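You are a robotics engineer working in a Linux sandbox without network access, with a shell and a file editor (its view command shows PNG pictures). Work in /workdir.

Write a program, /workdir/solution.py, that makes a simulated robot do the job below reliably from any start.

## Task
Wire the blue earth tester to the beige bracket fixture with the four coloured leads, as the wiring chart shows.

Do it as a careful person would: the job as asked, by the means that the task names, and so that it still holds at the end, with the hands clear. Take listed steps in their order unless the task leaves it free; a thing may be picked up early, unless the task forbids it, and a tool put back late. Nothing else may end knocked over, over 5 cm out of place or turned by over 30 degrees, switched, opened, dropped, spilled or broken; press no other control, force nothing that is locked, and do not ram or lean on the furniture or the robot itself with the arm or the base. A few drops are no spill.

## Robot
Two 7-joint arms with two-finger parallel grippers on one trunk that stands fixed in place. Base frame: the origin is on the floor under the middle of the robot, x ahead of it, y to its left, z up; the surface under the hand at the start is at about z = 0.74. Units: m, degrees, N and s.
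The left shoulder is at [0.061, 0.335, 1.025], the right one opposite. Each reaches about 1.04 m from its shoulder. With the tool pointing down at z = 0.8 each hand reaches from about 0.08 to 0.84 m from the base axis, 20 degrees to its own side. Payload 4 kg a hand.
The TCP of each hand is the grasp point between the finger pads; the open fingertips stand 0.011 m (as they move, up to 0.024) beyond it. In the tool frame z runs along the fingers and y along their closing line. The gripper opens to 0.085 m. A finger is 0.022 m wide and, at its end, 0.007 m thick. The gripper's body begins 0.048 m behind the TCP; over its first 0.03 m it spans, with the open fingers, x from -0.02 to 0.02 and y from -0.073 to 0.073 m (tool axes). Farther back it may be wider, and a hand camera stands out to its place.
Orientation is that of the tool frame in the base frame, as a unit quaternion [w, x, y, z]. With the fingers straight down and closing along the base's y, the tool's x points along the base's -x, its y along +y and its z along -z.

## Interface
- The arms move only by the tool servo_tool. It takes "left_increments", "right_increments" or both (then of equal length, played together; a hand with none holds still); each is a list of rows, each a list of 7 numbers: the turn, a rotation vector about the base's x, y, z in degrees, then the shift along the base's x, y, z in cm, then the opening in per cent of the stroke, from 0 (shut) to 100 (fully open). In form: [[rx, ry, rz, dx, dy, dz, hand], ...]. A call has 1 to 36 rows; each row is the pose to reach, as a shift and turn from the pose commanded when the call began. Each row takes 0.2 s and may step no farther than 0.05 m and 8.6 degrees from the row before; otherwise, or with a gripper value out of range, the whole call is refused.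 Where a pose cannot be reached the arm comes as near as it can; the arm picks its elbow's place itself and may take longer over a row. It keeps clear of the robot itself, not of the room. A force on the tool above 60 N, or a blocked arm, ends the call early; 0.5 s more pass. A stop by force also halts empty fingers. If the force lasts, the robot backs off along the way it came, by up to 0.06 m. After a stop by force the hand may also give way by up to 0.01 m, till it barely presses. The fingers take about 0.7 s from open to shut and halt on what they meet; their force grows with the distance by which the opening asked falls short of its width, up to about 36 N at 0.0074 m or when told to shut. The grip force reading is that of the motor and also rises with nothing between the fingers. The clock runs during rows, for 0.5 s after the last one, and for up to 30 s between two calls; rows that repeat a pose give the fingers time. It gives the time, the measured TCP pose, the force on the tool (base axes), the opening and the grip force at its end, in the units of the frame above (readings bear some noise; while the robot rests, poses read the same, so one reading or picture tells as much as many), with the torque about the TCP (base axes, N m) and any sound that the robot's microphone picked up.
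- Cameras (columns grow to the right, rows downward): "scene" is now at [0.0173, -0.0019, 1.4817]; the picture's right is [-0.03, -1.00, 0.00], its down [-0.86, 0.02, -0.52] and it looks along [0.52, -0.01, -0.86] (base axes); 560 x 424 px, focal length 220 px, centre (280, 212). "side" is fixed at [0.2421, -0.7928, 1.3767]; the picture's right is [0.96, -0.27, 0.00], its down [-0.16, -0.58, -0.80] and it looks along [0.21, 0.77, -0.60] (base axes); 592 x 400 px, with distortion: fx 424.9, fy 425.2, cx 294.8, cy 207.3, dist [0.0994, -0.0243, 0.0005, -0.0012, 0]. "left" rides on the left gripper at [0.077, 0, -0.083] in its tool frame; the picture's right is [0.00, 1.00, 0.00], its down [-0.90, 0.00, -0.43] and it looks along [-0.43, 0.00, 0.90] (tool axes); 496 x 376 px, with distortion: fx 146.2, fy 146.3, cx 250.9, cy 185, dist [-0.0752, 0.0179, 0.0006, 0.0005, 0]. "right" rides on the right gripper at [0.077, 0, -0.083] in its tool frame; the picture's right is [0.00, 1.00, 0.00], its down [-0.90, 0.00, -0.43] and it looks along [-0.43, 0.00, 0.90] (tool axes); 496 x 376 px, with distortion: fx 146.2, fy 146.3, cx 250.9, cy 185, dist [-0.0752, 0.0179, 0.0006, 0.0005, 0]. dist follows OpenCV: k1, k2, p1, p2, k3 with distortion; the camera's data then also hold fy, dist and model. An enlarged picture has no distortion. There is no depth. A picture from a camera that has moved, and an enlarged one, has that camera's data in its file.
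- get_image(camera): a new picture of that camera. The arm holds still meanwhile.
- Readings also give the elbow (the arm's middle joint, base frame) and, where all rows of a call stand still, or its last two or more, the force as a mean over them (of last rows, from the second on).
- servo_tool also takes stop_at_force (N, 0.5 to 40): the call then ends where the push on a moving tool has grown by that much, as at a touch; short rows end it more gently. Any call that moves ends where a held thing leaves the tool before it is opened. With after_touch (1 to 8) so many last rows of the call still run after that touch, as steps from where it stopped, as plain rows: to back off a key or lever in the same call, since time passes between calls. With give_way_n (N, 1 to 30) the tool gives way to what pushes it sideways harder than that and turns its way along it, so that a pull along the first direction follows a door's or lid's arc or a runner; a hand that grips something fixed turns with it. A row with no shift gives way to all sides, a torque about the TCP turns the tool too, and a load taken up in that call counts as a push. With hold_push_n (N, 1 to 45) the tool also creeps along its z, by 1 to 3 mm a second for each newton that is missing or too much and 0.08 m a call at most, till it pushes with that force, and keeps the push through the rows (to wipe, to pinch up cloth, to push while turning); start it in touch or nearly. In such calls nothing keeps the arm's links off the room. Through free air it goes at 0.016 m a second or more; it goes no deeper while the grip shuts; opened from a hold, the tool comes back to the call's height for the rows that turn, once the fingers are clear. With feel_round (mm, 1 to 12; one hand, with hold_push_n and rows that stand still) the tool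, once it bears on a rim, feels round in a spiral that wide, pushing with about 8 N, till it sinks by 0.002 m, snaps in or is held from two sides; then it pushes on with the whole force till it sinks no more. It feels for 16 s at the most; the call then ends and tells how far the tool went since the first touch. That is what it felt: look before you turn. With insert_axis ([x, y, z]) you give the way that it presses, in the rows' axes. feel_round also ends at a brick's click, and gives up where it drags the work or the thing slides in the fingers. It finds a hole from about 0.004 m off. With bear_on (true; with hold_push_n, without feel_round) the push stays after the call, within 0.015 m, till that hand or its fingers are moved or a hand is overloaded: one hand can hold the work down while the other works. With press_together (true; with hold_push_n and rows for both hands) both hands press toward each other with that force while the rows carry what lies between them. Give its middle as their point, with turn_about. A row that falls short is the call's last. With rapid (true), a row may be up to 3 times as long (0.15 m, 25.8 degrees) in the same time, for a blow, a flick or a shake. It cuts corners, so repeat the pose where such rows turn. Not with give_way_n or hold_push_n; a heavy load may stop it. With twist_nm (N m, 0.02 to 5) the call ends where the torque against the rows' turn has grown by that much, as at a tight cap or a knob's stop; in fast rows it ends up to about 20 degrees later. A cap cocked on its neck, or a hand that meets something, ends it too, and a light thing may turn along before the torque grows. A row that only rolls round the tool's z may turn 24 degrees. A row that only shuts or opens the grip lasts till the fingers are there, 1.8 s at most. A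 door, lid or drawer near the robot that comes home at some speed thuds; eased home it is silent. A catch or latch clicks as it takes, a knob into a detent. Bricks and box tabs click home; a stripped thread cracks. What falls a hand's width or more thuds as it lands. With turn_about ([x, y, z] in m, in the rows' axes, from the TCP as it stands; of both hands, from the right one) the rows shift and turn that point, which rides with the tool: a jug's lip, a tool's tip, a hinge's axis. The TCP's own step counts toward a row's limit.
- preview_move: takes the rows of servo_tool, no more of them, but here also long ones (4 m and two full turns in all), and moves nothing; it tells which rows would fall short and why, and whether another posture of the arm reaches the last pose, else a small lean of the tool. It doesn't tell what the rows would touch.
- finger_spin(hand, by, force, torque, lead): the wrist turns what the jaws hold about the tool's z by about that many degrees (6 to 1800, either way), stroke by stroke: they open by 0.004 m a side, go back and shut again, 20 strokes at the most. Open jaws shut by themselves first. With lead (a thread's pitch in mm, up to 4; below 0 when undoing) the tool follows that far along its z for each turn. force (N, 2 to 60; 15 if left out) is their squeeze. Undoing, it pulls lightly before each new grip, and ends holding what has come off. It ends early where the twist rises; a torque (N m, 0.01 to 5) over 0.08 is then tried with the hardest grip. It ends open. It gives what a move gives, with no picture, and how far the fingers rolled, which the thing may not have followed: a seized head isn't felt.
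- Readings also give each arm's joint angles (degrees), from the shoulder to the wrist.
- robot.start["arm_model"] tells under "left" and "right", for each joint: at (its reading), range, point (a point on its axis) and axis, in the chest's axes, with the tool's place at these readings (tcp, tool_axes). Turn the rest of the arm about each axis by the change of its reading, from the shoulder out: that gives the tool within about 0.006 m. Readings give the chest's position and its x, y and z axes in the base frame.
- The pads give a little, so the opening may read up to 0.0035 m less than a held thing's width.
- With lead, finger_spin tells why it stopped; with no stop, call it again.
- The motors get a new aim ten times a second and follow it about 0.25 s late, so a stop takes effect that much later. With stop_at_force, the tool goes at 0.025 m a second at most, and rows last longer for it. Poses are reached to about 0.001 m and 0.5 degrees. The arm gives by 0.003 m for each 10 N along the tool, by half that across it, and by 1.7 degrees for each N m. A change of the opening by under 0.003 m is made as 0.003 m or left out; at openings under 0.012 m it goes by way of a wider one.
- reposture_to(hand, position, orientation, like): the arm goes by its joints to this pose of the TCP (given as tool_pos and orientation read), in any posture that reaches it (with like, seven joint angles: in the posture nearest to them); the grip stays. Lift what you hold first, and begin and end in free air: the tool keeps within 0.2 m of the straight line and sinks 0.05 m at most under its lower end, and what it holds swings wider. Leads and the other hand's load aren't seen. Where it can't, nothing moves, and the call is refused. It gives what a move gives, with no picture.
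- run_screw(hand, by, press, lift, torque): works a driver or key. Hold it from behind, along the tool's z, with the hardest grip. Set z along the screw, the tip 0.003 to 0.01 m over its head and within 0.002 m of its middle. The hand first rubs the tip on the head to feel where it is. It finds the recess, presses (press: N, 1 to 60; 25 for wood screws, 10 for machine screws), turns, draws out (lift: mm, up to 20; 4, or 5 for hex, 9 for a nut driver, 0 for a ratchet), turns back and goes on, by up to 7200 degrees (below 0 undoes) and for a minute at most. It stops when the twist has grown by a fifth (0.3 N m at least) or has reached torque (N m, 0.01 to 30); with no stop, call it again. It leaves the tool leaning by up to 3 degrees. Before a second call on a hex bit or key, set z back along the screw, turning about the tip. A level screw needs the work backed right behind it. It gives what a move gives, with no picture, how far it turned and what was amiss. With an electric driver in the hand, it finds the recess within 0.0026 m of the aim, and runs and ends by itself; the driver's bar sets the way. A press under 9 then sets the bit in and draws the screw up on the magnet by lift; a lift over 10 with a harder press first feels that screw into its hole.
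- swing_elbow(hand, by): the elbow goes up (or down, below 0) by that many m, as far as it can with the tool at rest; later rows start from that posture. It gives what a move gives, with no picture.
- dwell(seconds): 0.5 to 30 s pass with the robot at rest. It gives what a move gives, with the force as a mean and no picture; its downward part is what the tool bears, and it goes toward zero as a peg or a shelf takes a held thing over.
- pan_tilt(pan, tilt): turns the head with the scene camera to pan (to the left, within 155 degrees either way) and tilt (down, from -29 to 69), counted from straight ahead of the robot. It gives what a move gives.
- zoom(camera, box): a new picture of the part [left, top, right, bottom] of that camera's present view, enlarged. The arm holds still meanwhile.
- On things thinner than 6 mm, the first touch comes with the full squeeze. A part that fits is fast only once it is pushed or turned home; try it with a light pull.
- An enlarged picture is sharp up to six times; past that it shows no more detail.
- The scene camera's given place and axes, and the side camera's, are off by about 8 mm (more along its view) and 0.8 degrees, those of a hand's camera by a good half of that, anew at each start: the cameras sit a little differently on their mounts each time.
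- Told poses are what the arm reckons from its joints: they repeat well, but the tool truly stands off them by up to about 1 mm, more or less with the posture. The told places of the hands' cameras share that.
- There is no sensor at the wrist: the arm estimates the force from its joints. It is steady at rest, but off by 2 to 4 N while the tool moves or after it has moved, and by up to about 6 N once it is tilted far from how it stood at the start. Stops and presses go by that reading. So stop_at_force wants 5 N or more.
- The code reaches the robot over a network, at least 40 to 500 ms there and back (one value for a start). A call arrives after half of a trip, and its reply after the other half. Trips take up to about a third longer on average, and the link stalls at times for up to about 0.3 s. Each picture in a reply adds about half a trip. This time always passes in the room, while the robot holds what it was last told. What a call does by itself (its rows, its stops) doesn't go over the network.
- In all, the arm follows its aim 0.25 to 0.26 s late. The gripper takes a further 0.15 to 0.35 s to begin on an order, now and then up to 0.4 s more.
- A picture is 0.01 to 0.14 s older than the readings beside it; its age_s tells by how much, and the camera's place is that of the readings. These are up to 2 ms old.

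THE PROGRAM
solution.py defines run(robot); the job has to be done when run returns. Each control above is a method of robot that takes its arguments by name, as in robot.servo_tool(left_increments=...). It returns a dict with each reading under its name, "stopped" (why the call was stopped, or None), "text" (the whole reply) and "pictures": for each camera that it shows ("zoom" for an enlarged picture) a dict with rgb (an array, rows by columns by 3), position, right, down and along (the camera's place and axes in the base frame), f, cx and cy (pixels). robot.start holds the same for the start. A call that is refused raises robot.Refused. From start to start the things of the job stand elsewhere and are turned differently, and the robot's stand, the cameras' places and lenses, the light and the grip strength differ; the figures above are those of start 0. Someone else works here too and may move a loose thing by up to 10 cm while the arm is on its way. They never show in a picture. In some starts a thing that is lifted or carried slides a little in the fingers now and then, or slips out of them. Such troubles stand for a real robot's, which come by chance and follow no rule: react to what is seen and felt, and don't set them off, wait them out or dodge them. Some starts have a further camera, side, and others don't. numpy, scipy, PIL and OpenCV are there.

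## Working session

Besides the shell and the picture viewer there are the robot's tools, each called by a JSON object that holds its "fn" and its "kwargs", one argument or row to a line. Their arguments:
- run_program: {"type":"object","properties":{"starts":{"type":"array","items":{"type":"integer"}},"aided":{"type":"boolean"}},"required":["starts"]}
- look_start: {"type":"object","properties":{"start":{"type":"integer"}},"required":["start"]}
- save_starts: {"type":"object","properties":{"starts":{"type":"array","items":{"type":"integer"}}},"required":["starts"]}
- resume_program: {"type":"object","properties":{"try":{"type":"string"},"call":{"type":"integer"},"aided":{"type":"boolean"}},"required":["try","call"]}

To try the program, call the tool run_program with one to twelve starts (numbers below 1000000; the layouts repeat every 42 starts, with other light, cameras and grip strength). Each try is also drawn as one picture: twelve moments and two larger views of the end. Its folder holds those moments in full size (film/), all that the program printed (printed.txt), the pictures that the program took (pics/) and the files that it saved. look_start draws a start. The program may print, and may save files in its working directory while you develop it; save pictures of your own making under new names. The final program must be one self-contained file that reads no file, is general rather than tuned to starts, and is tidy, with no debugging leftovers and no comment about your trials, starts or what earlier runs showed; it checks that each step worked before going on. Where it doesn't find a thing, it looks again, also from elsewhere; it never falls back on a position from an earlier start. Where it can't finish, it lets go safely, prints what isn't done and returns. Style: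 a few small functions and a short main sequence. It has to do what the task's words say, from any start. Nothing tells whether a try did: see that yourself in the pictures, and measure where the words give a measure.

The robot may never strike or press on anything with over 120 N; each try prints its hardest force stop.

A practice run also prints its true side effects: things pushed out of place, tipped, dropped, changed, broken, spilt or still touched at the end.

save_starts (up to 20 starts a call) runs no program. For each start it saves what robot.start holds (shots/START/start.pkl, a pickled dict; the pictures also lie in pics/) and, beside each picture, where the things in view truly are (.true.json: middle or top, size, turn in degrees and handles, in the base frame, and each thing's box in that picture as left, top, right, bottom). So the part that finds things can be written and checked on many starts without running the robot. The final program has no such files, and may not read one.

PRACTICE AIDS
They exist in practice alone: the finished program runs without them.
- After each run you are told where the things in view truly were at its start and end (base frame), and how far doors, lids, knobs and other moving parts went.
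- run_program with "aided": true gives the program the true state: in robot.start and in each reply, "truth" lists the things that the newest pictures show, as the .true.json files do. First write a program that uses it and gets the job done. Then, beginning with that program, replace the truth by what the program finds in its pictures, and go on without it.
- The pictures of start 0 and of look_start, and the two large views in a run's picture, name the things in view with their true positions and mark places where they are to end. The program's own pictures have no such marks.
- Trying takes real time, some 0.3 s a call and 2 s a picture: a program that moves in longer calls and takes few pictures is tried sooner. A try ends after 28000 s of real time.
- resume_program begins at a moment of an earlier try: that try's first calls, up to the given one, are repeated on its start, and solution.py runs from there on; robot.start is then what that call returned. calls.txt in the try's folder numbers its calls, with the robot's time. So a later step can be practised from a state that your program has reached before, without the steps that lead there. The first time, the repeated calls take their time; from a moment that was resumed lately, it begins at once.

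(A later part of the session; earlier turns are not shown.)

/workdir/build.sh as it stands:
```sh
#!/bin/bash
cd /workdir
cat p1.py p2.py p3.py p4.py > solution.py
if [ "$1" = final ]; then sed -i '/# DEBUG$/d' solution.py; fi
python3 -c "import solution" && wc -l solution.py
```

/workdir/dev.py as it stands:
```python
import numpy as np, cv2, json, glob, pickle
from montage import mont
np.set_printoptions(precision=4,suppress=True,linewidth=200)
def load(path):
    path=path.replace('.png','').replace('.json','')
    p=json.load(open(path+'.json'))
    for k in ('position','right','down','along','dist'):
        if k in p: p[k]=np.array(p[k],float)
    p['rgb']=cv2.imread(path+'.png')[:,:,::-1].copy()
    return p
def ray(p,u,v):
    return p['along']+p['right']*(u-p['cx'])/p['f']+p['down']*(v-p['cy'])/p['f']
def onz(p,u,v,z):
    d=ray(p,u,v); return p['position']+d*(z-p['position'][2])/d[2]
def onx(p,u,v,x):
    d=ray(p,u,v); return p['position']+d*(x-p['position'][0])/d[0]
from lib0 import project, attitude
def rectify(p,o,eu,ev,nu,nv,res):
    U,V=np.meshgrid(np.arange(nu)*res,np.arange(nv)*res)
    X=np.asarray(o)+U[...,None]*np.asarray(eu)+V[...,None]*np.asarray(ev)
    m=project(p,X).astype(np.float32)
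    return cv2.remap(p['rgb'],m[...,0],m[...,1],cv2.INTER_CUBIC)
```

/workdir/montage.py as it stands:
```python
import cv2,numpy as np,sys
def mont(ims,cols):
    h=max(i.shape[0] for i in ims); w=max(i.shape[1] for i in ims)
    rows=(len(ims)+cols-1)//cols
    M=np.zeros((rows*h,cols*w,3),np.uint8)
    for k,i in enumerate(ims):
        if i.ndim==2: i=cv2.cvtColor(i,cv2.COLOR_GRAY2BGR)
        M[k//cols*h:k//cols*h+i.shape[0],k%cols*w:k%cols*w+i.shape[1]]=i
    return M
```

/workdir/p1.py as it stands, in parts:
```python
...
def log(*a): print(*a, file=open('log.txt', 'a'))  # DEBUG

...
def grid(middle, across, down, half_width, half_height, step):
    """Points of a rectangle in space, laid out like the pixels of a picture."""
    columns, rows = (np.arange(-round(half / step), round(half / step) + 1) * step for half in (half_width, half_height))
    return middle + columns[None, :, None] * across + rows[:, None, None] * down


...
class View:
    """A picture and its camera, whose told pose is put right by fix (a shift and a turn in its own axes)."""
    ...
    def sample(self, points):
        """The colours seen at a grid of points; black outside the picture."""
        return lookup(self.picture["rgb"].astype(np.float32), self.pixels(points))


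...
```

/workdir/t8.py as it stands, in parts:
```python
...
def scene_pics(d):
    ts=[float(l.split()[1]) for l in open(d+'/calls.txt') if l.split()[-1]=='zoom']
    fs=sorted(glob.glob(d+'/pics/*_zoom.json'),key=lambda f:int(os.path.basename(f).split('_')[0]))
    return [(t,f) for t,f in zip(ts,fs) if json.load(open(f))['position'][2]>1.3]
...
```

```bash
cd /workdir; grep -v 'push\|Box(' runs/018_start15/log.txt | sed 's/  */ /g' | cut -c1-140; python3 - <<'E'
from t8 import *
P=scene_pics('runs/018_start15') if 0 else None
fs=sorted(glob.glob('runs/018_start15/pics/*_zoom.json'),key=lambda f:int(os.path.basename(f).split('_')[0]))
fs=[f for f in fs if json.load(open(f))['position'][2]>1.3]
ims=[]
for a,b in zip(fs[::2],fs[1::2]):
    g=S.grid(np.array([0.56,-0.1,0.745]),-S.Y,-S.X,0.33,0.19,0.0013)
    v=[S.View(load(f)).sample(g) for f in (a,b)]
    ims.append(np.where(v[0].min(axis=2,keepdims=True)>0,v[0],v[1])[:,:,::-1].clip(0,255).astype(np.uint8))
cv2.imwrite('view/a.png',mont(ims,3)); print(len(ims))
E
```

```text
== 1192 red tester 0 [ 0.531 -0.22 0.746] -80 True 1
 lay right 0.015 roll 0 [ 0.529 -0.205 0.768] -80 [0.461 0.009 0.768] 45
 beside -9.7 70
 touched 8.8
 TROUBLE the fingers met something on their way down
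== 1212 red tester 1 [ 0.537 -0.213 0.746] -40 True 1
 lay right 0.015 roll 0 [ 0.526 -0.204 0.768] -40 [0.467 0.016 0.768] 45
 beside -2.0 110
 width 0.0125 34.6 [0.2 0.3 0.6] [-1. 0.3 2.9]
 stop: stopped in row 1 (right hand): the held thing left the tool; the commanded pose is now the measured one
 TROUBLE the lead caught on something or slipped out
== 1242 red tester 2 [ 0.539 -0.212 0.746] -40 True 1
 lay left 0.060 roll 0 [ 0.504 -0.167 0.764] 86 [ 0.431 -0.002 0.764] 171
 beside 2.2 76
 width 0.0061 34.6 [ 0.7 -0.6 4.7] [-1.2 -0.7 7.6]
 TROUBLE the lead caught on something or slipped out
== 1277 red tester 3 [ 0.569 -0.184 0.746] -10 True 1
 lay left 0.100 roll 0 [ 0.513 -0.125 0.764] 78 [ 0.416 -0.055 0.764] 163
 beside 1.6 33
 width 0.0032 34.8 [0.6 0. 1. ] [-0.7 -0.7 1.1]
 TROUBLE the lead caught on something or slipped out
== 1315 red tester 4 [ 0.484 -0.172 0.746] -170 True 1
 NOPLAN
== 1315 red tester 4 [ 0.484 -0.172 0.746] -170 True 1
 NOPLAN
 TROUBLE no loose end can be taken
== 1315 red tester 4 [ 0.484 -0.172 0.746] -170 True 1
 lay left 0.015 roll 0 [ 0.499 -0.169 0.768] -170 [0.458 0.054 0.768] 105
 beside -0.2 102
 width 0.0128 34.1 [0.9 1.5 2.9] [-1. 1.2 5.7]
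== 1363 red tester 5 [0.547 0.055 0.746] 170 True 1
 lay left 0.015 roll 0 [0.562 0.053 0.768] 170 [0.521 0.131 0.768] 105
 beside 3.1 90
 width 0.0128 34.5 [ 0.2 -0.3 0.4] [ 0.4 -2. -1.1]
== 1402 red tester 6 [0.525 0.117 0.746] 130 True 1
 scene-hand [-8.2 5. 0. ] 0
 fit [0.5205 0.1169 0.7454] [-0.653 0.758 -0.012] 1.0
 width 0.0125 34.7 [-0.3 -0.8 -0.3] [ 0.6 -0.8 -0.4]
 held [-15.1 1.1 23.2] [ 0.2 10.4] 1.0 0.0125
 held [-14.8 0.9 22.8] [-0. 10.9] 0.97 0.0125
 socket [ 0. 0.1 -0.3]
 touch 0.6 True [-0.6 -3. -0.6]
 eased [15.9 -0.3 0.4] [-4. 1. 2.] False
 home? [ 0.8 -0.2 -0.5] [ 0.8 -0.5] 1.0
 home? [ 0.7 -0.1 -0.5] [ 1. -0.4] 1.0
 home? [ 0.3 0. -0.4] [-0.3 -1.1] 1.0
 home? [ 0.5 0.2 -0.6] [-0.4 -0.7] 1.0
 home? [ 1. -0. -0.5] [-0.4 -0.2] 1.0
 home? [-0.9 0.2 -0.6] [-0.1 -0. ] 0.97
 home? [-0.1 0.1 -0.6] [-1.4 -0.7] 1.0
 home? [ 0.5 -0.1 -0.7] [-0.1 -0.1] 1.0
 home? [ 0.4 0.1 -0.6] [-1.4 -0.2] 1.0
9
```

View /workdir/view/a.png

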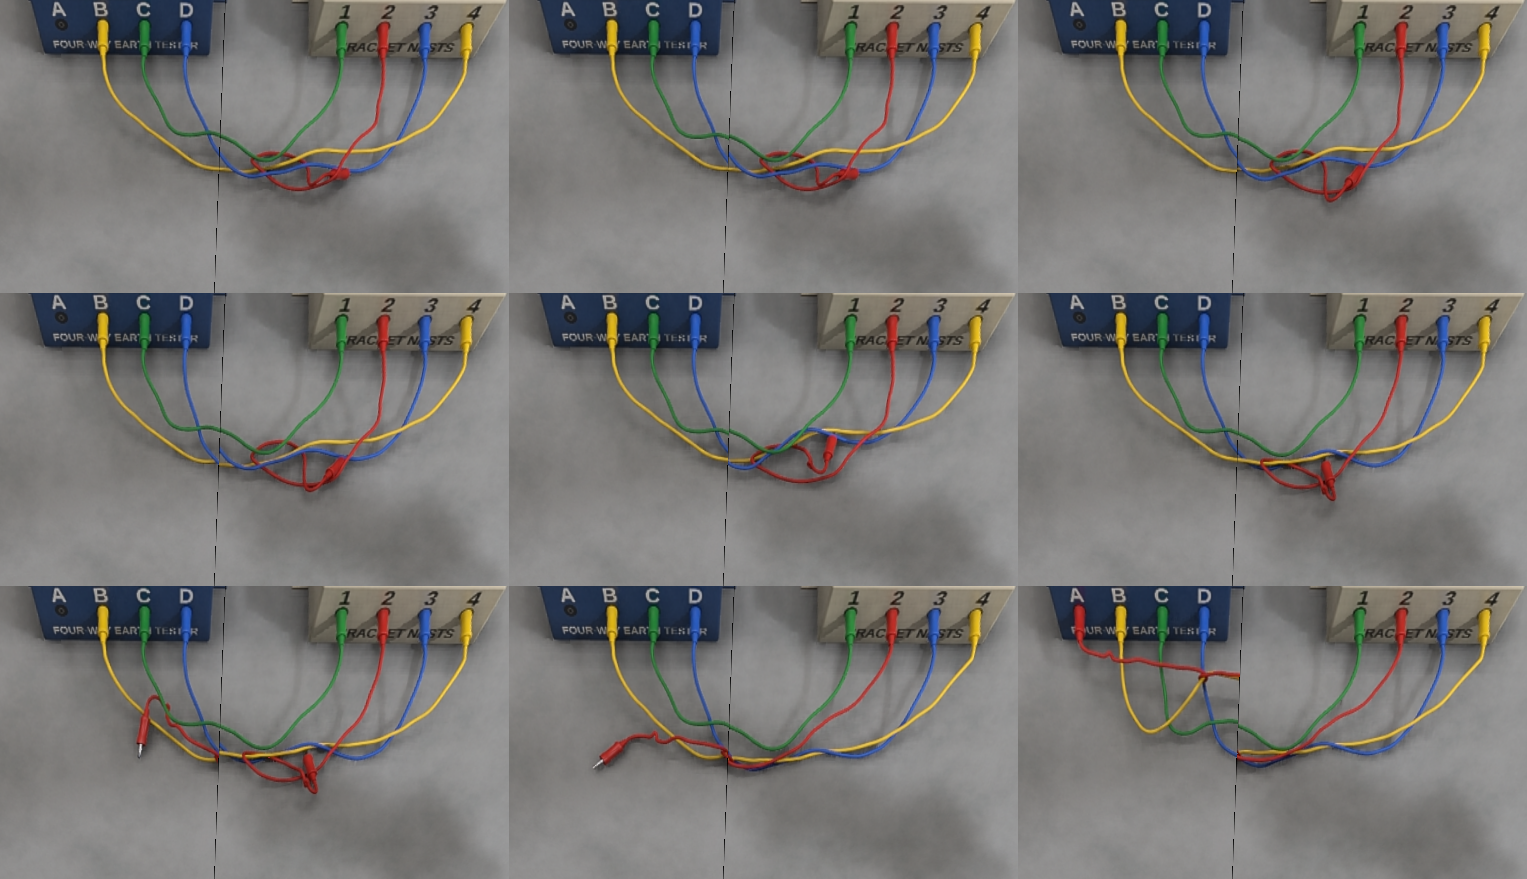

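```bash
cd /workdir; ./build.sh; cat > summ.py <<'E'
import sys,glob,re
import numpy as np
full='-v' in sys.argv; args=[a for a in sys.argv[1:] if a!='-v']
for d in sorted(glob.glob('runs/%s_*'%args[0]),key=lambda d:int(d.split('start')[1])):
    if len(args)>1 and d.split('start')[1] not in args[1:]: continue
    try: T=open(d+'/log.txt').read()
    except: continue
    num=lambda l:[float(x) for x in re.findall(r'-?\d+\.?\d*',l)]
    P=np.array([num(l)[:6] for l in T.split('\n') if l.strip().startswith('push')]+[[0]*6])
    H=[num(l)[0] for l in T.split('\n') if 'home?' in l][-8:] or [9]
    print('###',d[5:],'rows',min(re.findall(r'row \w+ ([\d.]+)',T) or ['-']),'sight',re.findall(r'sightings (\d+)',T),'aims',T.count('socket '),'lays',' '.join(f"{a}/{b}" for a,b in re.findall(r'lay \w+ 0\.(\w+) roll (\S+)',T)),'| maxF',-P[:,3].min(),'side',np.abs(P[:,4:6]).max(),'depth',P[:,0].max(),'home',min(H),max(H))
    n=0
    for b in re.split(r'\n(?===)',T):
        if any(k in b for k in ('TROUBLE','SHORT','stop:','NOPLAN')) or b.count('touch ')>1 or (full and 'lay ' in b):
            keep=('==','TROUBLE','SHORT','stop:','lay ','NOPLAN')+(('held','socket','eased','fit','width','touch','beside') if full else ())
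            n+=1
            if n<=(30 if full else 6): print('  ',' | '.join(re.sub(r'\s+',' ',l.strip())[:100] for l in b.split('\n') if any(k in l for k in keep))[:600])
E
```

```text
1048 solution.py
```

{"fn": "run_program", "kwargs": {
  "starts": [2,3,5,8,13,14,15,20,21,22,23,24]
}}

```text
start 2: the program ran to its end; ended at 736 s after 427 calls; force stops 0; side effects: none; picture: runs/019_start2/film.png
truly, at the start (base frame, m): red test lead middle [0.414, 0.02, 0.743]; red plug middle [0.426, 0.274, 0.746], turned -19.0 degrees; red plug middle [0.439, -0.234, 0.746], turned -159.0 degrees; yellow test lead middle [0.58, 0.041, 0.742]; yellow plug middle [0.62, 0.342, 0.746], turned -24.0 degrees; yellow plug middle [0.577, -0.264, 0.746], turned -164.0 degrees; green test lead middle [0.338, 0.003, 0.743]; green plug middle [0.348, 0.207, 0.746], turned -18.0 degrees; green plug middle [0.365, -0.2, 0.746], turned -158.0 degrees; blue test lead middle [0.52, 0.086, 0.743]; blue plug middle [0.486, 0.338, 0.746], turned -8.0 degrees; blue plug middle [0.59, -0.158, 0.747], turned -147.0 degrees
truly, at the end (base frame, m): red test lead middle [0.544, 0.052, 0.771]; red plug middle [0.623, 0.253, 0.785], turned -89.0 degrees; red plug middle [0.623, -0.149, 0.785], turned -90.0 degrees; yellow test lead middle [0.515, -0.026, 0.758]; yellow plug middle [0.623, 0.201, 0.785], turned -90.0 degrees; yellow plug middle [0.623, -0.253, 0.785], turned -90.0 degrees; green test lead middle [0.53, 0.025, 0.768]; green plug middle [0.623, 0.149, 0.785], turned -90.0 degrees; green plug middle [0.623, -0.097, 0.785], turned -90.0 degrees; blue test lead middle [0.51, -0.053, 0.758]; blue plug middle [0.623, 0.097, 0.785], turned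 -90.0 degrees; blue plug middle [0.623, -0.201, 0.785], turned -90.0 degrees; ring gauge middle [0.375, -0.79, 0.751], turned -90.0 degrees; thick pin gauge middle [0.37, -0.86, 0.762], turned -90.0 degrees; block gauge middle [0.37, -0.935, 0.752], turned -12.0 degrees
Trying again: the blue plug sits too deep in the fingers
All four leads are wired as the chart shows.

start 3: the program ran to its end; ended at 602 s after 364 calls; force stops 0; side effects: none; picture: runs/019_start3/film.png
truly, at the start (base frame, m): red test lead middle [0.397, -0.025, 0.743]; red plug middle [0.398, 0.229, 0.746], turned -16.0 degrees; red plug middle [0.43, -0.278, 0.746], turned -156.0 degrees; yellow test lead middle [0.558, -0.06, 0.742]; yellow plug middle [0.549, 0.245, 0.746], turned -15.0 degrees; yellow plug middle [0.603, -0.361, 0.746], turned -155.0 degrees; green test lead middle [0.341, -0.058, 0.743]; green plug middle [0.36, 0.145, 0.746], turned -20.0 degrees; green plug middle [0.361, -0.262, 0.746], turned -160.0 degrees; blue test lead middle [0.499, 0.066, 0.743]; blue plug middle [0.483, 0.32, 0.746], turned -12.0 degrees; blue plug middle [0.553, -0.183, 0.746], turned -152.0 degrees
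truly, at the end (base frame, m): red test lead middle [0.543, 0.003, 0.77]; red plug middle [0.623, 0.203, 0.785], turned -89.0 degrees; red plug middle [0.623, -0.199, 0.785], turned -90.0 degrees; yellow test lead middle [0.518, -0.082, 0.761]; yellow plug middle [0.623, 0.151, 0.785], turned 90.0 degrees; yellow plug middle [0.623, -0.303, 0.785], turned 90.0 degrees; green test lead middle [0.53, -0.024, 0.768]; green plug middle [0.623, 0.099, 0.785], turned -90.0 degrees; green plug middle [0.623, -0.147, 0.785], turned -90.0 degrees; blue test lead middle [0.51, -0.099, 0.757]; blue plug middle [0.623, 0.047, 0.785], turned -90.0 degrees; blue plug middle [0.623, -0.251, 0.785], turned -90.0 degrees; ring gauge middle [0.375, -0.84, 0.751], turned -90.0 degrees; thick pin gauge middle [0.37, -0.91, 0.762], turned -90.0 degrees
All four leads are wired as the chart shows.

start 5: the program ran to its end; ended at 863 s after 400 calls; force stops 0; side effects: none; picture: runs/019_start5/film.png
truly, at the start (base frame, m): red test lead middle [0.331, -0.052, 0.743]; red plug middle [0.369, 0.2, 0.746], turned -25.0 degrees; red plug middle [0.328, -0.306, 0.746], turned -165.0 degrees; yellow test lead middle [0.489, -0.065, 0.742]; yellow plug middle [0.537, 0.236, 0.746], turned -25.0 degrees; yellow plug middle [0.479, -0.369, 0.746], turned -165.0 degrees; green test lead middle [0.244, -0.083, 0.743]; green plug middle [0.274, 0.119, 0.746], turned -23.0 degrees; green plug middle [0.252, -0.288, 0.746], turned -163.0 degrees; blue test lead middle [0.448, -0.196, 0.743]; blue plug middle [0.479, 0.057, 0.746], turned -23.0 degrees; blue plug middle [0.454, -0.45, 0.746], turned -163.0 degrees
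truly, at the end (base frame, m): red test lead middle [0.444, -0.098, 0.772]; red plug middle [0.523, 0.103, 0.785], turned -90.0 degrees; red plug middle [0.523, -0.299, 0.785], turned -91.0 degrees; yellow test lead middle [0.417, -0.179, 0.76]; yellow plug middle [0.523, 0.051, 0.785], turned 90.0 degrees; yellow plug middle [0.523, -0.403, 0.785], turned 90.0 degrees; green test lead middle [0.43, -0.125, 0.769]; green plug middle [0.523, -0.001, 0.785], turned -90.0 degrees; green plug middle [0.523, -0.247, 0.785], turned -90.0 degrees; blue test lead middle [0.41, -0.199, 0.757]; blue plug middle [0.523, -0.053, 0.785], turned -90.0 degrees; blue plug middle [0.523, -0.351, 0.785], turned -90.0 degrees; piercing punch middle [0.435, 0.806, 0.768], turned -90.0 degrees; piercing punch middle [0.435, 0.854, 0.768], turned -90.0 degrees; ring gauge middle [0.275, -0.94, 0.751], turned -90.0 degrees
All four leads are wired as the chart shows.

start 8: the program ran to its end; ended at 692 s after 385 calls; force stops 0; side effects: none; picture: runs/019_start8/film.png
truly, at the start (base frame, m): red test lead middle [0.457, -0.22, 0.743]; red plug middle [0.48, 0.033, 0.746], turned -21.0 degrees; red plug middle [0.469, -0.475, 0.746], turned -161.0 degrees; yellow test lead middle [0.656, -0.196, 0.742]; yellow plug middle [0.645, 0.109, 0.746], turned -12.0 degrees; yellow plug middle [0.702, -0.497, 0.746], turned -155.0 degrees; green test lead middle [0.416, -0.088, 0.743]; green plug middle [0.456, 0.113, 0.746], turned -26.0 degrees; green plug middle [0.413, -0.292, 0.746], turned -166.0 degrees; blue test lead middle [0.551, -0.233, 0.743]; blue plug middle [0.619, 0.013, 0.746], turned -30.0 degrees; blue plug middle [0.517, -0.485, 0.746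], turned -172.0 degrees
truly, at the end (base frame, m): red test lead middle [0.593, -0.098, 0.769]; red plug middle [0.673, 0.103, 0.785], turned -89.0 degrees; red plug middle [0.673, -0.299, 0.785], turned -90.0 degrees; yellow test lead middle [0.569, -0.18, 0.762]; yellow plug middle [0.673, 0.051, 0.785], turned -90.0 degrees; yellow plug middle [0.673, -0.403, 0.785], turned -90.0 degrees; green test lead middle [0.58, -0.125, 0.769]; green plug middle [0.673, -0.001, 0.785], turned -90.0 degrees; green plug middle [0.673, -0.247, 0.785], turned -90.0 degrees; blue test lead middle [0.561, -0.199, 0.757]; blue plug middle [0.673, -0.053, 0.785], turned -90.0 degrees; blue plug middle [0.673, -0.351, 0.785], turned -90.0 degrees
All four leads are wired as the chart shows.

start 13: the program ran to its end; ended at 735 s after 401 calls; force stops 0; side effects: none; picture: runs/019_start13/film.png
truly, at the start (base frame, m): red test lead middle [0.501, 0.025, 0.743]; red plug middle [0.48, 0.279, 0.746], turned -10.0 degrees; red plug middle [0.564, -0.221, 0.746], turned -153.0 degrees; yellow test lead middle [0.596, -0.199, 0.742]; yellow plug middle [0.586, 0.105, 0.746], turned -15.0 degrees; yellow plug middle [0.643, -0.5, 0.746], turned -155.0 degrees; green test lead middle [0.367, -0.171, 0.743]; green plug middle [0.358, 0.033, 0.746], turned -12.0 degrees; green plug middle [0.413, -0.37, 0.746], turned -152.0 degrees; blue test lead middle [0.508, -0.046, 0.743]; blue plug middle [0.574, 0.2, 0.746], turned -30.0 degrees; blue plug middle [0.488, -0.3, 0.746], turned -169.0 degrees
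truly, at the end (base frame, m): red test lead middle [0.544, -0.049, 0.77]; red plug middle [0.623, 0.153, 0.785], turned -90.0 degrees; red plug middle [0.623, -0.249, 0.785], turned -90.0 degrees; yellow test lead middle [0.522, -0.127, 0.763]; yellow plug middle [0.623, 0.101, 0.785], turned -90.0 degrees; yellow plug middle [0.623, -0.353, 0.785], turned -90.0 degrees; green test lead middle [0.529, -0.074, 0.771]; green plug middle [0.623, 0.049, 0.785], turned -90.0 degrees; green plug middle [0.623, -0.197, 0.785], turned -90.0 degrees; blue test lead middle [0.512, -0.149, 0.757]; blue plug middle [0.623, -0.003, 0.785], turned -90.0 degrees; blue plug middle [0.623, -0.301, 0.785], turned -90.0 degrees; ring gauge middle [0.375, -0.89, 0.751], turned -90.0 degrees; thick pin gauge middle [0.37, -0.96, 0.762], turned -90.0 degrees
All four leads are wired as the chart shows.

start 14: the program ran to its end; ended at 877 s after 407 calls; force stops 0; side effects: none; picture: runs/019_start14/film.png
truly, at the start (base frame, m): red test lead middle [0.579, 0.021, 0.743]; red plug middle [0.657, 0.263, 0.746], turned -34.0 degrees; red plug middle [0.534, -0.229, 0.746], turned -174.0 degrees; yellow test lead middle [0.646, -0.176, 0.742]; yellow plug middle [0.64, 0.129, 0.746], turned -15.0 degrees; yellow plug middle [0.689, -0.477, 0.746], turned -155.0 degrees; green test lead middle [0.419, -0.032, 0.743]; green plug middle [0.482, 0.162, 0.746], turned -33.0 degrees; green plug middle [0.393, -0.235, 0.746], turned -173.0 degrees; blue test lead middle [0.501, -0.066, 0.743]; blue plug middle [0.54, 0.186, 0.746], turned -25.0 degrees; blue plug middle [0.5, -0.32, 0.746], turned -165.0 degrees
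truly, at the end (base frame, m): red test lead middle [0.597, -0.051, 0.767]; red plug middle [0.673, 0.153, 0.785], turned -90.0 degrees; red plug middle [0.673, -0.249, 0.785], turned -91.0 degrees; yellow test lead middle [0.568, -0.127, 0.757]; yellow plug middle [0.673, 0.101, 0.785], turned -90.0 degrees; yellow plug middle [0.673, -0.353, 0.785], turned -90.0 degrees; green test lead middle [0.58, -0.075, 0.769]; green plug middle [0.673, 0.049, 0.785], turned -90.0 degrees; green plug middle [0.673, -0.197, 0.785], turned -90.0 degrees; blue test lead middle [0.56, -0.147, 0.758]; blue plug middle [0.673, -0.003, 0.785], turned -90.0 degrees; blue plug middle [0.673, -0.301, 0.785], turned -90.0 degrees; ring gauge middle [0.425, -0.89, 0.751], turned -90.0 degrees
All four leads are wired as the chart shows.

start 15: the program ran to its end; ended at 717 s after 415 calls; force stops 0; side effects: none; picture: runs/019_start15/film.png
truly, at the start (base frame, m): red test lead middle [0.556, -0.01, 0.743]; red plug middle [0.646, 0.223, 0.746], turned -20.0 degrees; red plug middle [0.53, -0.241, 0.746], turned -144.0 degrees; yellow test lead middle [0.581, -0.056, 0.744]; yellow plug middle [0.593, 0.243, 0.746], turned -17.0 degrees; yellow plug middle [0.59, -0.355, 0.746], turned -161.0 degrees; green test lead middle [0.387, -0.123, 0.743]; green plug middle [0.423, 0.078, 0.746], turned -25.0 degrees; green plug middle [0.387, -0.328, 0.746], turned -165.0 degrees; blue test lead middle [0.626, -0.199, 0.743]; blue plug middle [0.621, 0.055, 0.746], turned -16.0 degrees; blue plug middle [0.67, -0.45, 0.746], turned -154.0 degrees
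truly, at the end (base frame, m): red test lead middle [0.594, -0.048, 0.766]; red plug middle [0.673, 0.153, 0.785], turned 90.0 degrees; red plug middle [0.673, -0.249, 0.785], turned 89.0 degrees; yellow test lead middle [0.578, -0.131, 0.758]; yellow plug middle [0.673, 0.101, 0.785], turned -90.0 degrees; yellow plug middle [0.673, -0.353, 0.785], turned -90.0 degrees; green test lead middle [0.579, -0.075, 0.771]; green plug middle [0.673, 0.049, 0.785], turned -90.0 degrees; green plug middle [0.673, -0.197, 0.785], turned -90.0 degrees; blue test lead middle [0.56, -0.151, 0.758]; blue plug middle [0.673, -0.003, 0.785], turned -90.0 degrees; blue plug middle [0.673, -0.301, 0.785], turned -90.0 degrees; ring gauge middle [0.425, -0.89, 0.751], turned -90.0 degrees
All four leads are wired as the chart shows.

start 20: the program ran to its end; ended at 758 s after 391 calls; force stops 0; side effects: none; picture: runs/019_start20/film.png
truly, at the start (base frame, m): red test lead middle [0.437, -0.12, 0.743]; red plug middle [0.432, 0.135, 0.746], turned -14.0 degrees; red plug middle [0.477, -0.371, 0.746], turned -155.0 degrees; yellow test lead middle [0.584, -0.1, 0.743]; yellow plug middle [0.586, 0.202, 0.746], turned -18.0 degrees; yellow plug middle [0.616, -0.403, 0.746], turned -163.0 degrees; green test lead middle [0.387, -0.165, 0.743]; green plug middle [0.408, 0.038, 0.746], turned -20.0 degrees; green plug middle [0.401, -0.37, 0.746], turned -161.0 degrees; blue test lead middle [0.573, -0.296, 0.743]; blue plug middle [0.643, -0.051, 0.746], turned -29.0 degrees; blue plug middle [0.537, -0.548, 0.746], turned -171.0 degrees
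truly, at the end (base frame, m): red test lead middle [0.595, -0.148, 0.771]; red plug middle [0.673, 0.053, 0.785], turned -90.0 degrees; red plug middle [0.673, -0.349, 0.785], turned -91.0 degrees; yellow test lead middle [0.588, -0.244, 0.757]; yellow plug middle [0.673, 0.001, 0.785], turned -89.0 degrees; yellow plug middle [0.673, -0.453, 0.785], turned -90.0 degrees; green test lead middle [0.581, -0.175, 0.767]; green plug middle [0.673, -0.051, 0.785], turned -90.0 degrees; green plug middle [0.673, -0.297, 0.785], turned -90.0 degrees; blue test lead middle [0.585, -0.223, 0.759]; blue plug middle [0.673, -0.103, 0.785], turned -91.0 degrees; blue plug middle [0.673, -0.401, 0.785], turned -91.0 degrees
All four leads are wired as the chart shows.

start 21: the program ran to its end; ended at 662 s after 386 calls; force stops 0; side effects: none; picture: runs/019_start21/film.png
truly, at the start (base frame, m): red test lead middle [0.362, -0.043, 0.743]; red plug middle [0.379, 0.21, 0.746], turned -20.0 degrees; red plug middle [0.381, -0.297, 0.746], turned -160.0 degrees; yellow test lead middle [0.536, -0.039, 0.742]; yellow plug middle [0.607, 0.256, 0.746], turned -30.0 degrees; yellow plug middle [0.501, -0.342, 0.746], turned -170.0 degrees; green test lead middle [0.309, -0.109, 0.743]; green plug middle [0.326, 0.094, 0.746], turned -19.0 degrees; green plug middle [0.33, -0.313, 0.746], turned -159.0 degrees; blue test lead middle [0.473, -0.201, 0.743]; blue plug middle [0.527, 0.048, 0.746], turned -28.0 degrees; blue plug middle [0.457, -0.455, 0.746], turned -168.0 degrees
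truly, at the end (base frame, m): red test lead middle [0.495, -0.048, 0.771]; red plug middle [0.573, 0.153, 0.785], turned -90.0 degrees; red plug middle [0.573, -0.249, 0.785], turned -90.0 degrees; yellow test lead middle [0.469, -0.124, 0.756]; yellow plug middle [0.573, 0.101, 0.785], turned -90.0 degrees; yellow plug middle [0.573, -0.353, 0.785], turned -90.0 degrees; green test lead middle [0.48, -0.075, 0.768]; green plug middle [0.573, 0.049, 0.785], turned -90.0 degrees; green plug middle [0.573, -0.197, 0.785], turned -90.0 degrees; blue test lead middle [0.459, -0.153, 0.758]; blue plug middle [0.573, -0.003, 0.785], turned -90.0 degrees; blue plug middle [0.573, -0.301, 0.785], turned -90.0 degrees; ring gauge middle [0.325, -0.89, 0.751], turned -90.0 degrees; thick pin gauge middle [0.32, -0.96, 0.762], turned -90.0 degrees
All four leads are wired as the chart shows.

start 22: the program ran to its end; ended at 871 s after 497 calls; force stops 0; side effects: none; picture: runs/019_start22/film.png
truly, at the start (base frame, m): red test lead middle [0.253, 0.022, 0.743]; red plug middle [0.242, 0.276, 0.746], turned -15.0 degrees; red plug middle [0.299, -0.229, 0.746], turned -154.0 degrees; yellow test lead middle [0.454, -0.025, 0.742]; yellow plug middle [0.472, 0.276, 0.746], turned -25.0 degrees; yellow plug middle [0.435, -0.33, 0.746], turned 179.0 degrees; green test lead middle [0.258, -0.115, 0.744]; green plug middle [0.339, 0.056, 0.746], turned -59.0 degrees; green plug middle [0.278, -0.315, 0.746], turned -156.0 degrees; blue test lead middle [0.438, -0.159, 0.743]; blue plug middle [0.52, 0.083, 0.746], turned -29.0 degrees; blue plug middle [0.401, -0.408, 0.746], turned -168.0 degrees
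truly, at the end (base frame, m): red test lead middle [0.443, -0.048, 0.771]; red plug middle [0.523, 0.153, 0.785], turned -90.0 degrees; red plug middle [0.523, -0.249, 0.785], turned -91.0 degrees; yellow test lead middle [0.42, -0.115, 0.757]; yellow plug middle [0.523, 0.101, 0.785], turned -90.0 degrees; yellow plug middle [0.523, -0.353, 0.785], turned -90.0 degrees; green test lead middle [0.432, -0.075, 0.769]; green plug middle [0.523, 0.049, 0.785], turned -90.0 degrees; green plug middle [0.523, -0.197, 0.785], turned -90.0 degrees; blue test lead middle [0.409, -0.149, 0.759]; blue plug middle [0.523, -0.003, 0.785], turned -90.0 degrees; blue plug middle [0.523, -0.301, 0.785], turned -90.0 degrees; ring gauge middle [0.275, -0.89, 0.751], turned -90.0 degrees; piercing punch middle [0.435, 0.856, 0.768], turned -90.0 degrees; piercing punch middle [0.435, 0.904, 0.768], turned -90.0 degrees
Trying again: the lead caught on something or slipped out
All four leads are wired as the chart shows.

start 23: the program ran to its end; ended at 793 s after 388 calls; force stops 0; side effects: none; picture: runs/019_start23/film.png
truly, at the start (base frame, m): red test lead middle [0.466, -0.116, 0.743]; red plug middle [0.482, 0.138, 0.746], turned -20.0 degrees; red plug middle [0.486, -0.37, 0.746], turned -160.0 degrees; yellow test lead middle [0.569, -0.196, 0.743]; yellow plug middle [0.641, 0.102, 0.746], turned -25.0 degrees; yellow plug middle [0.529, -0.497, 0.746], turned -171.0 degrees; green test lead middle [0.373, -0.174, 0.743]; green plug middle [0.389, 0.03, 0.746], turned -19.0 degrees; green plug middle [0.393, -0.378, 0.746], turned -159.0 degrees; blue test lead middle [0.618, -0.042, 0.742]; blue plug middle [0.625, 0.202, 0.746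], turned -27.0 degrees; blue plug middle [0.637, -0.292, 0.746], turned -164.0 degrees
truly, at the end (base frame, m): red test lead middle [0.594, -0.098, 0.769]; red plug middle [0.673, 0.103, 0.785], turned -90.0 degrees; red plug middle [0.673, -0.299, 0.785], turned -90.0 degrees; yellow test lead middle [0.572, -0.179, 0.762]; yellow plug middle [0.673, 0.051, 0.785], turned -90.0 degrees; yellow plug middle [0.673, -0.403, 0.785], turned -90.0 degrees; green test lead middle [0.58, -0.124, 0.769]; green plug middle [0.673, -0.001, 0.785], turned -90.0 degrees; green plug middle [0.673, -0.247, 0.785], turned -90.0 degrees; blue test lead middle [0.56, -0.204, 0.756]; blue plug middle [0.673, -0.053, 0.785], turned -90.0 degrees; blue plug middle [0.673, -0.351, 0.785], turned -90.0 degrees
All four leads are wired as the chart shows.

start 24: the program ran to its end; ended at 60 s after 26 calls; force stops 0; side effects: none; picture: runs/019_start24/film.png
truly, at the start (base frame, m): red test lead middle [0.541, 0.084, 0.744]; red plug middle [0.592, 0.331, 0.746], turned -26.0 degrees; red plug middle [0.553, -0.167, 0.746], turned -160.0 degrees; yellow test lead middle [0.592, -0.084, 0.742]; yellow plug middle [0.533, 0.207, 0.746], turned -7.0 degrees; yellow plug middle [0.673, -0.371, 0.746], turned -143.0 degrees; green test lead middle [0.361, 0.083, 0.743]; green plug middle [0.42, 0.279, 0.746], turned -31.0 degrees; green plug middle [0.339, -0.12, 0.746], turned -171.0 degrees; blue test lead middle [0.452, 0.003, 0.743]; blue plug middle [0.476, 0.256, 0.746], turned -21.0 degrees; blue plug middle [0.465, -0.251, 0.746], turned -161.0 degrees
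truly, at the end (base frame, m): red test lead middle [0.541, 0.084, 0.744]; red plug middle [0.592, 0.331, 0.746], turned -26.0 degrees; red plug middle [0.553, -0.167, 0.746], turned -160.0 degrees; yellow test lead middle [0.592, -0.084, 0.742]; yellow plug middle [0.533, 0.207, 0.746], turned -7.0 degrees; yellow plug middle [0.673, -0.371, 0.746], turned -143.0 degrees; green test lead middle [0.361, 0.083, 0.743]; green plug middle [0.42, 0.279, 0.746], turned -31.0 degrees; green plug middle [0.339, -0.12, 0.746], turned -171.0 degrees; blue test lead middle [0.452, 0.003, 0.743]; blue plug middle [0.476, 0.256, 0.746], turned -21.0 degrees; blue plug middle [0.465, -0.251, 0.746], turned -161.0 degrees; ring gauge middle [0.375, -0.79, 0.751], turned -90.0 degrees; thick pin gauge middle [0.37, -0.86, 0.762], turned -90.0 degrees; block gauge middle [0.37, -0.935, 0.752], turned -12.0 degrees
Trying again: the tester's sockets weren't seen
Trying again: the tester's sockets weren't seen
Trying again: the tester's sockets weren't seen
Not done: the boxes or the chart weren't made out.
```

```bash
cd /workdir; python3 summ.py 019; cat runs/019_start24/log.txt; ls runs/019_start24/pics | grep png | tr '\n' ' '; python3 - <<'E'
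from dev import *
fs=sorted(glob.glob('runs/019_start24/pics/*.png'))
fs=[f for f in fs if '000_' not in f][:6]
cv2.imwrite('view/a.png',mont([cv2.imread(f) for f in fs],3))
E
```

```text
### 019_start2 rows 0.88 sight ['17', '18'] aims 8 lays 015/20 310/0 015/0 015/0 | maxF 25.0 side 5.0 depth 16.3 home 0.0 1.7
   == 330 blue tester 0 [0.491 0.246 0.746] 70 True 5 | TROUBLE the blue plug sits too deep in the fingers
### 019_start3 rows 0.92 sight ['17', '17'] aims 8 lays 270/0 | maxF 25.0 side 5.0 depth 16.3 home 0.2 1.5
### 019_start5 rows 0.89 sight ['17', '17'] aims 8 lays 015/20 015/-20 240/0 015/0 | maxF 22.0 side 4.0 depth 16.3 home 0.0 1.6
### 019_start8 rows 0.91 sight ['18', '19'] aims 8 lays 015/0 150/0 360/0 | maxF 20.0 side 5.0 depth 16.2 home -0.2 1.7
   == 65 yellow tester 0 [0.649 0.124 0.746] 80 True 8 | NOPLAN
### 019_start13 rows 0.9 sight ['17', '18'] aims 8 lays 027/-20 015/0 015/-10 015/0 | maxF 24.0 side 5.0 depth 16.2 home 0.5 1.4
### 019_start14 rows 0.9 sight ['18', '17'] aims 8 lays 250/0 004/10 520/0 320/0 | maxF 23.0 side 5.0 depth 16.2 home 0.1 2.2
### 019_start15 rows 0.89 sight ['18', '18'] aims 8 lays 150/0 015/0 004/-10 015/0 110/0 | maxF 24.0 side 4.0 depth 16.2 home 0.0 0.9
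### 019_start20 rows 0.84 sight ['18', '18'] aims 8 lays 015/10 100/0 015/0 | maxF 23.0 side 4.0 depth 16.2 home 0.8 1.4
### 019_start21 rows 0.9 sight ['17', '17'] aims 8 lays 004/0 080/0 015/0 | maxF 25.0 side 4.0 depth 16.0 home 0.4 0.9
### 019_start22 rows 0.82 sight ['16', '17'] aims 8 lays 320/0 015/0 027/0 015/0 015/-10 015/0 015/0 | maxF 23.0 side 4.0 depth 17.9 home 0.1 1.9
   == 207 yellow tester 0 [ 0.433 -0.281 0.746] 120 True 7 | lay right 0.015 roll 0 [ 0.441 -0.294 0.768] 120 [ 0.377 -0.055 0.768] 105 | TROUBLE the lead caught on something or slipped out
### 019_start23 rows 0.88 sight ['17', '16'] aims 8 lays 027/20 015/-10 090/0 | maxF 24.0 side 4.0 depth 16.2 home 0.7 1.4
### 019_start24 rows 0.46 sight [] aims 0 lays  | maxF 0 side 0 depth 0 home 9 9
   TROUBLE the tester's sockets weren't seen | TROUBLE the tester's sockets weren't seen | TROUBLE the tester's sockets weren't seen
   row tester 0.9 [-0.02  -0.003  0.008]
   row fixture 0.94 [-0.01   0.008  0.007]
   row tester 0.46 [0.04  0.04  0.004]
   TROUBLE the tester's sockets weren't seen
   row tester 0.9 [-0.02  -0.004  0.009]
   row fixture 0.95 [-0.01   0.007  0.01 ]
   row tester 0.49 [0.04  0.039 0.008]
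   TROUBLE the tester's sockets weren't seen
   row tester 0.89 [-0.02  -0.003  0.008]
   row fixture 0.94 [-0.02   0.012  0.016]
   row tester 0.47 [0.03  0.04  0.012]
   TROUBLE the tester's sockets weren't seen
{} {} [[0.0, 0.0, 0.0, 0.0, 0.0, 0.0], [0.0, 0.0, 0.0, 0.0, 0.0, 0.0], [0.0, 0.0, 0.0, 0.0, 0.0, 0.0]]
000_left.png 000_right.png 000_scene.png 000_side.png 006_scene.png 007_zoom.png 011_zoom.png 016_scene.png 017_zoom.png 021_zoom.png 026_scene.png 027_zoom.png 031_zoom.png 
```

```bash
cd /workdir; ls; wc -l p?.py; cat runs/019_start24/printed.txt; cat runs/019_start24/log.txt | head -40; ls runs/019_start24/pics
```

```text
ba1.py
build.sh
dev.py
kin.py
lib0.py
log.txt
montage.py
old
p1.py
p2.py
p3.py
p4.py
pics
runs
shots
solution.py
start0
state.py
summ.py
t1.py
t10.py
t2.py
t3.py
t4.py
t5.py
t6.py
t7.py
t8.py
t9.py
view
  204 p1.py
  192 p2.py
  179 p3.py
  473 p4.py
 1048 total
Trying again: the tester's sockets weren't seen
Trying again: the tester's sockets weren't seen
Trying again: the tester's sockets weren't seen
Not done: the boxes or the chart weren't made out.
   row tester 0.9 [-0.02  -0.003  0.008]
   row fixture 0.94 [-0.01   0.008  0.007]
   row tester 0.46 [0.04  0.04  0.004]
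   TROUBLE the tester's sockets weren't seen
   row tester 0.9 [-0.02  -0.004  0.009]
   row fixture 0.95 [-0.01   0.007  0.01 ]
   row tester 0.49 [0.04  0.039 0.008]
   TROUBLE the tester's sockets weren't seen
   row tester 0.89 [-0.02  -0.003  0.008]
   row fixture 0.94 [-0.02   0.012  0.016]
   row tester 0.47 [0.03  0.04  0.012]
   TROUBLE the tester's sockets weren't seen
{} {} [[0.0, 0.0, 0.0, 0.0, 0.0, 0.0], [0.0, 0.0, 0.0, 0.0, 0.0, 0.0], [0.0, 0.0, 0.0, 0.0, 0.0, 0.0]]
000_left.json
000_left.png
000_right.json
000_right.png
000_scene.json
000_scene.png
000_side.json
000_side.png
006_scene.json
006_scene.png
007_zoom.json
007_zoom.png
011_zoom.json
011_zoom.png
016_scene.json
016_scene.png
017_zoom.json
017_zoom.png
021_zoom.json
021_zoom.png
026_scene.json
026_scene.png
027_zoom.json
027_zoom.png
031_zoom.json
031_zoom.png
```

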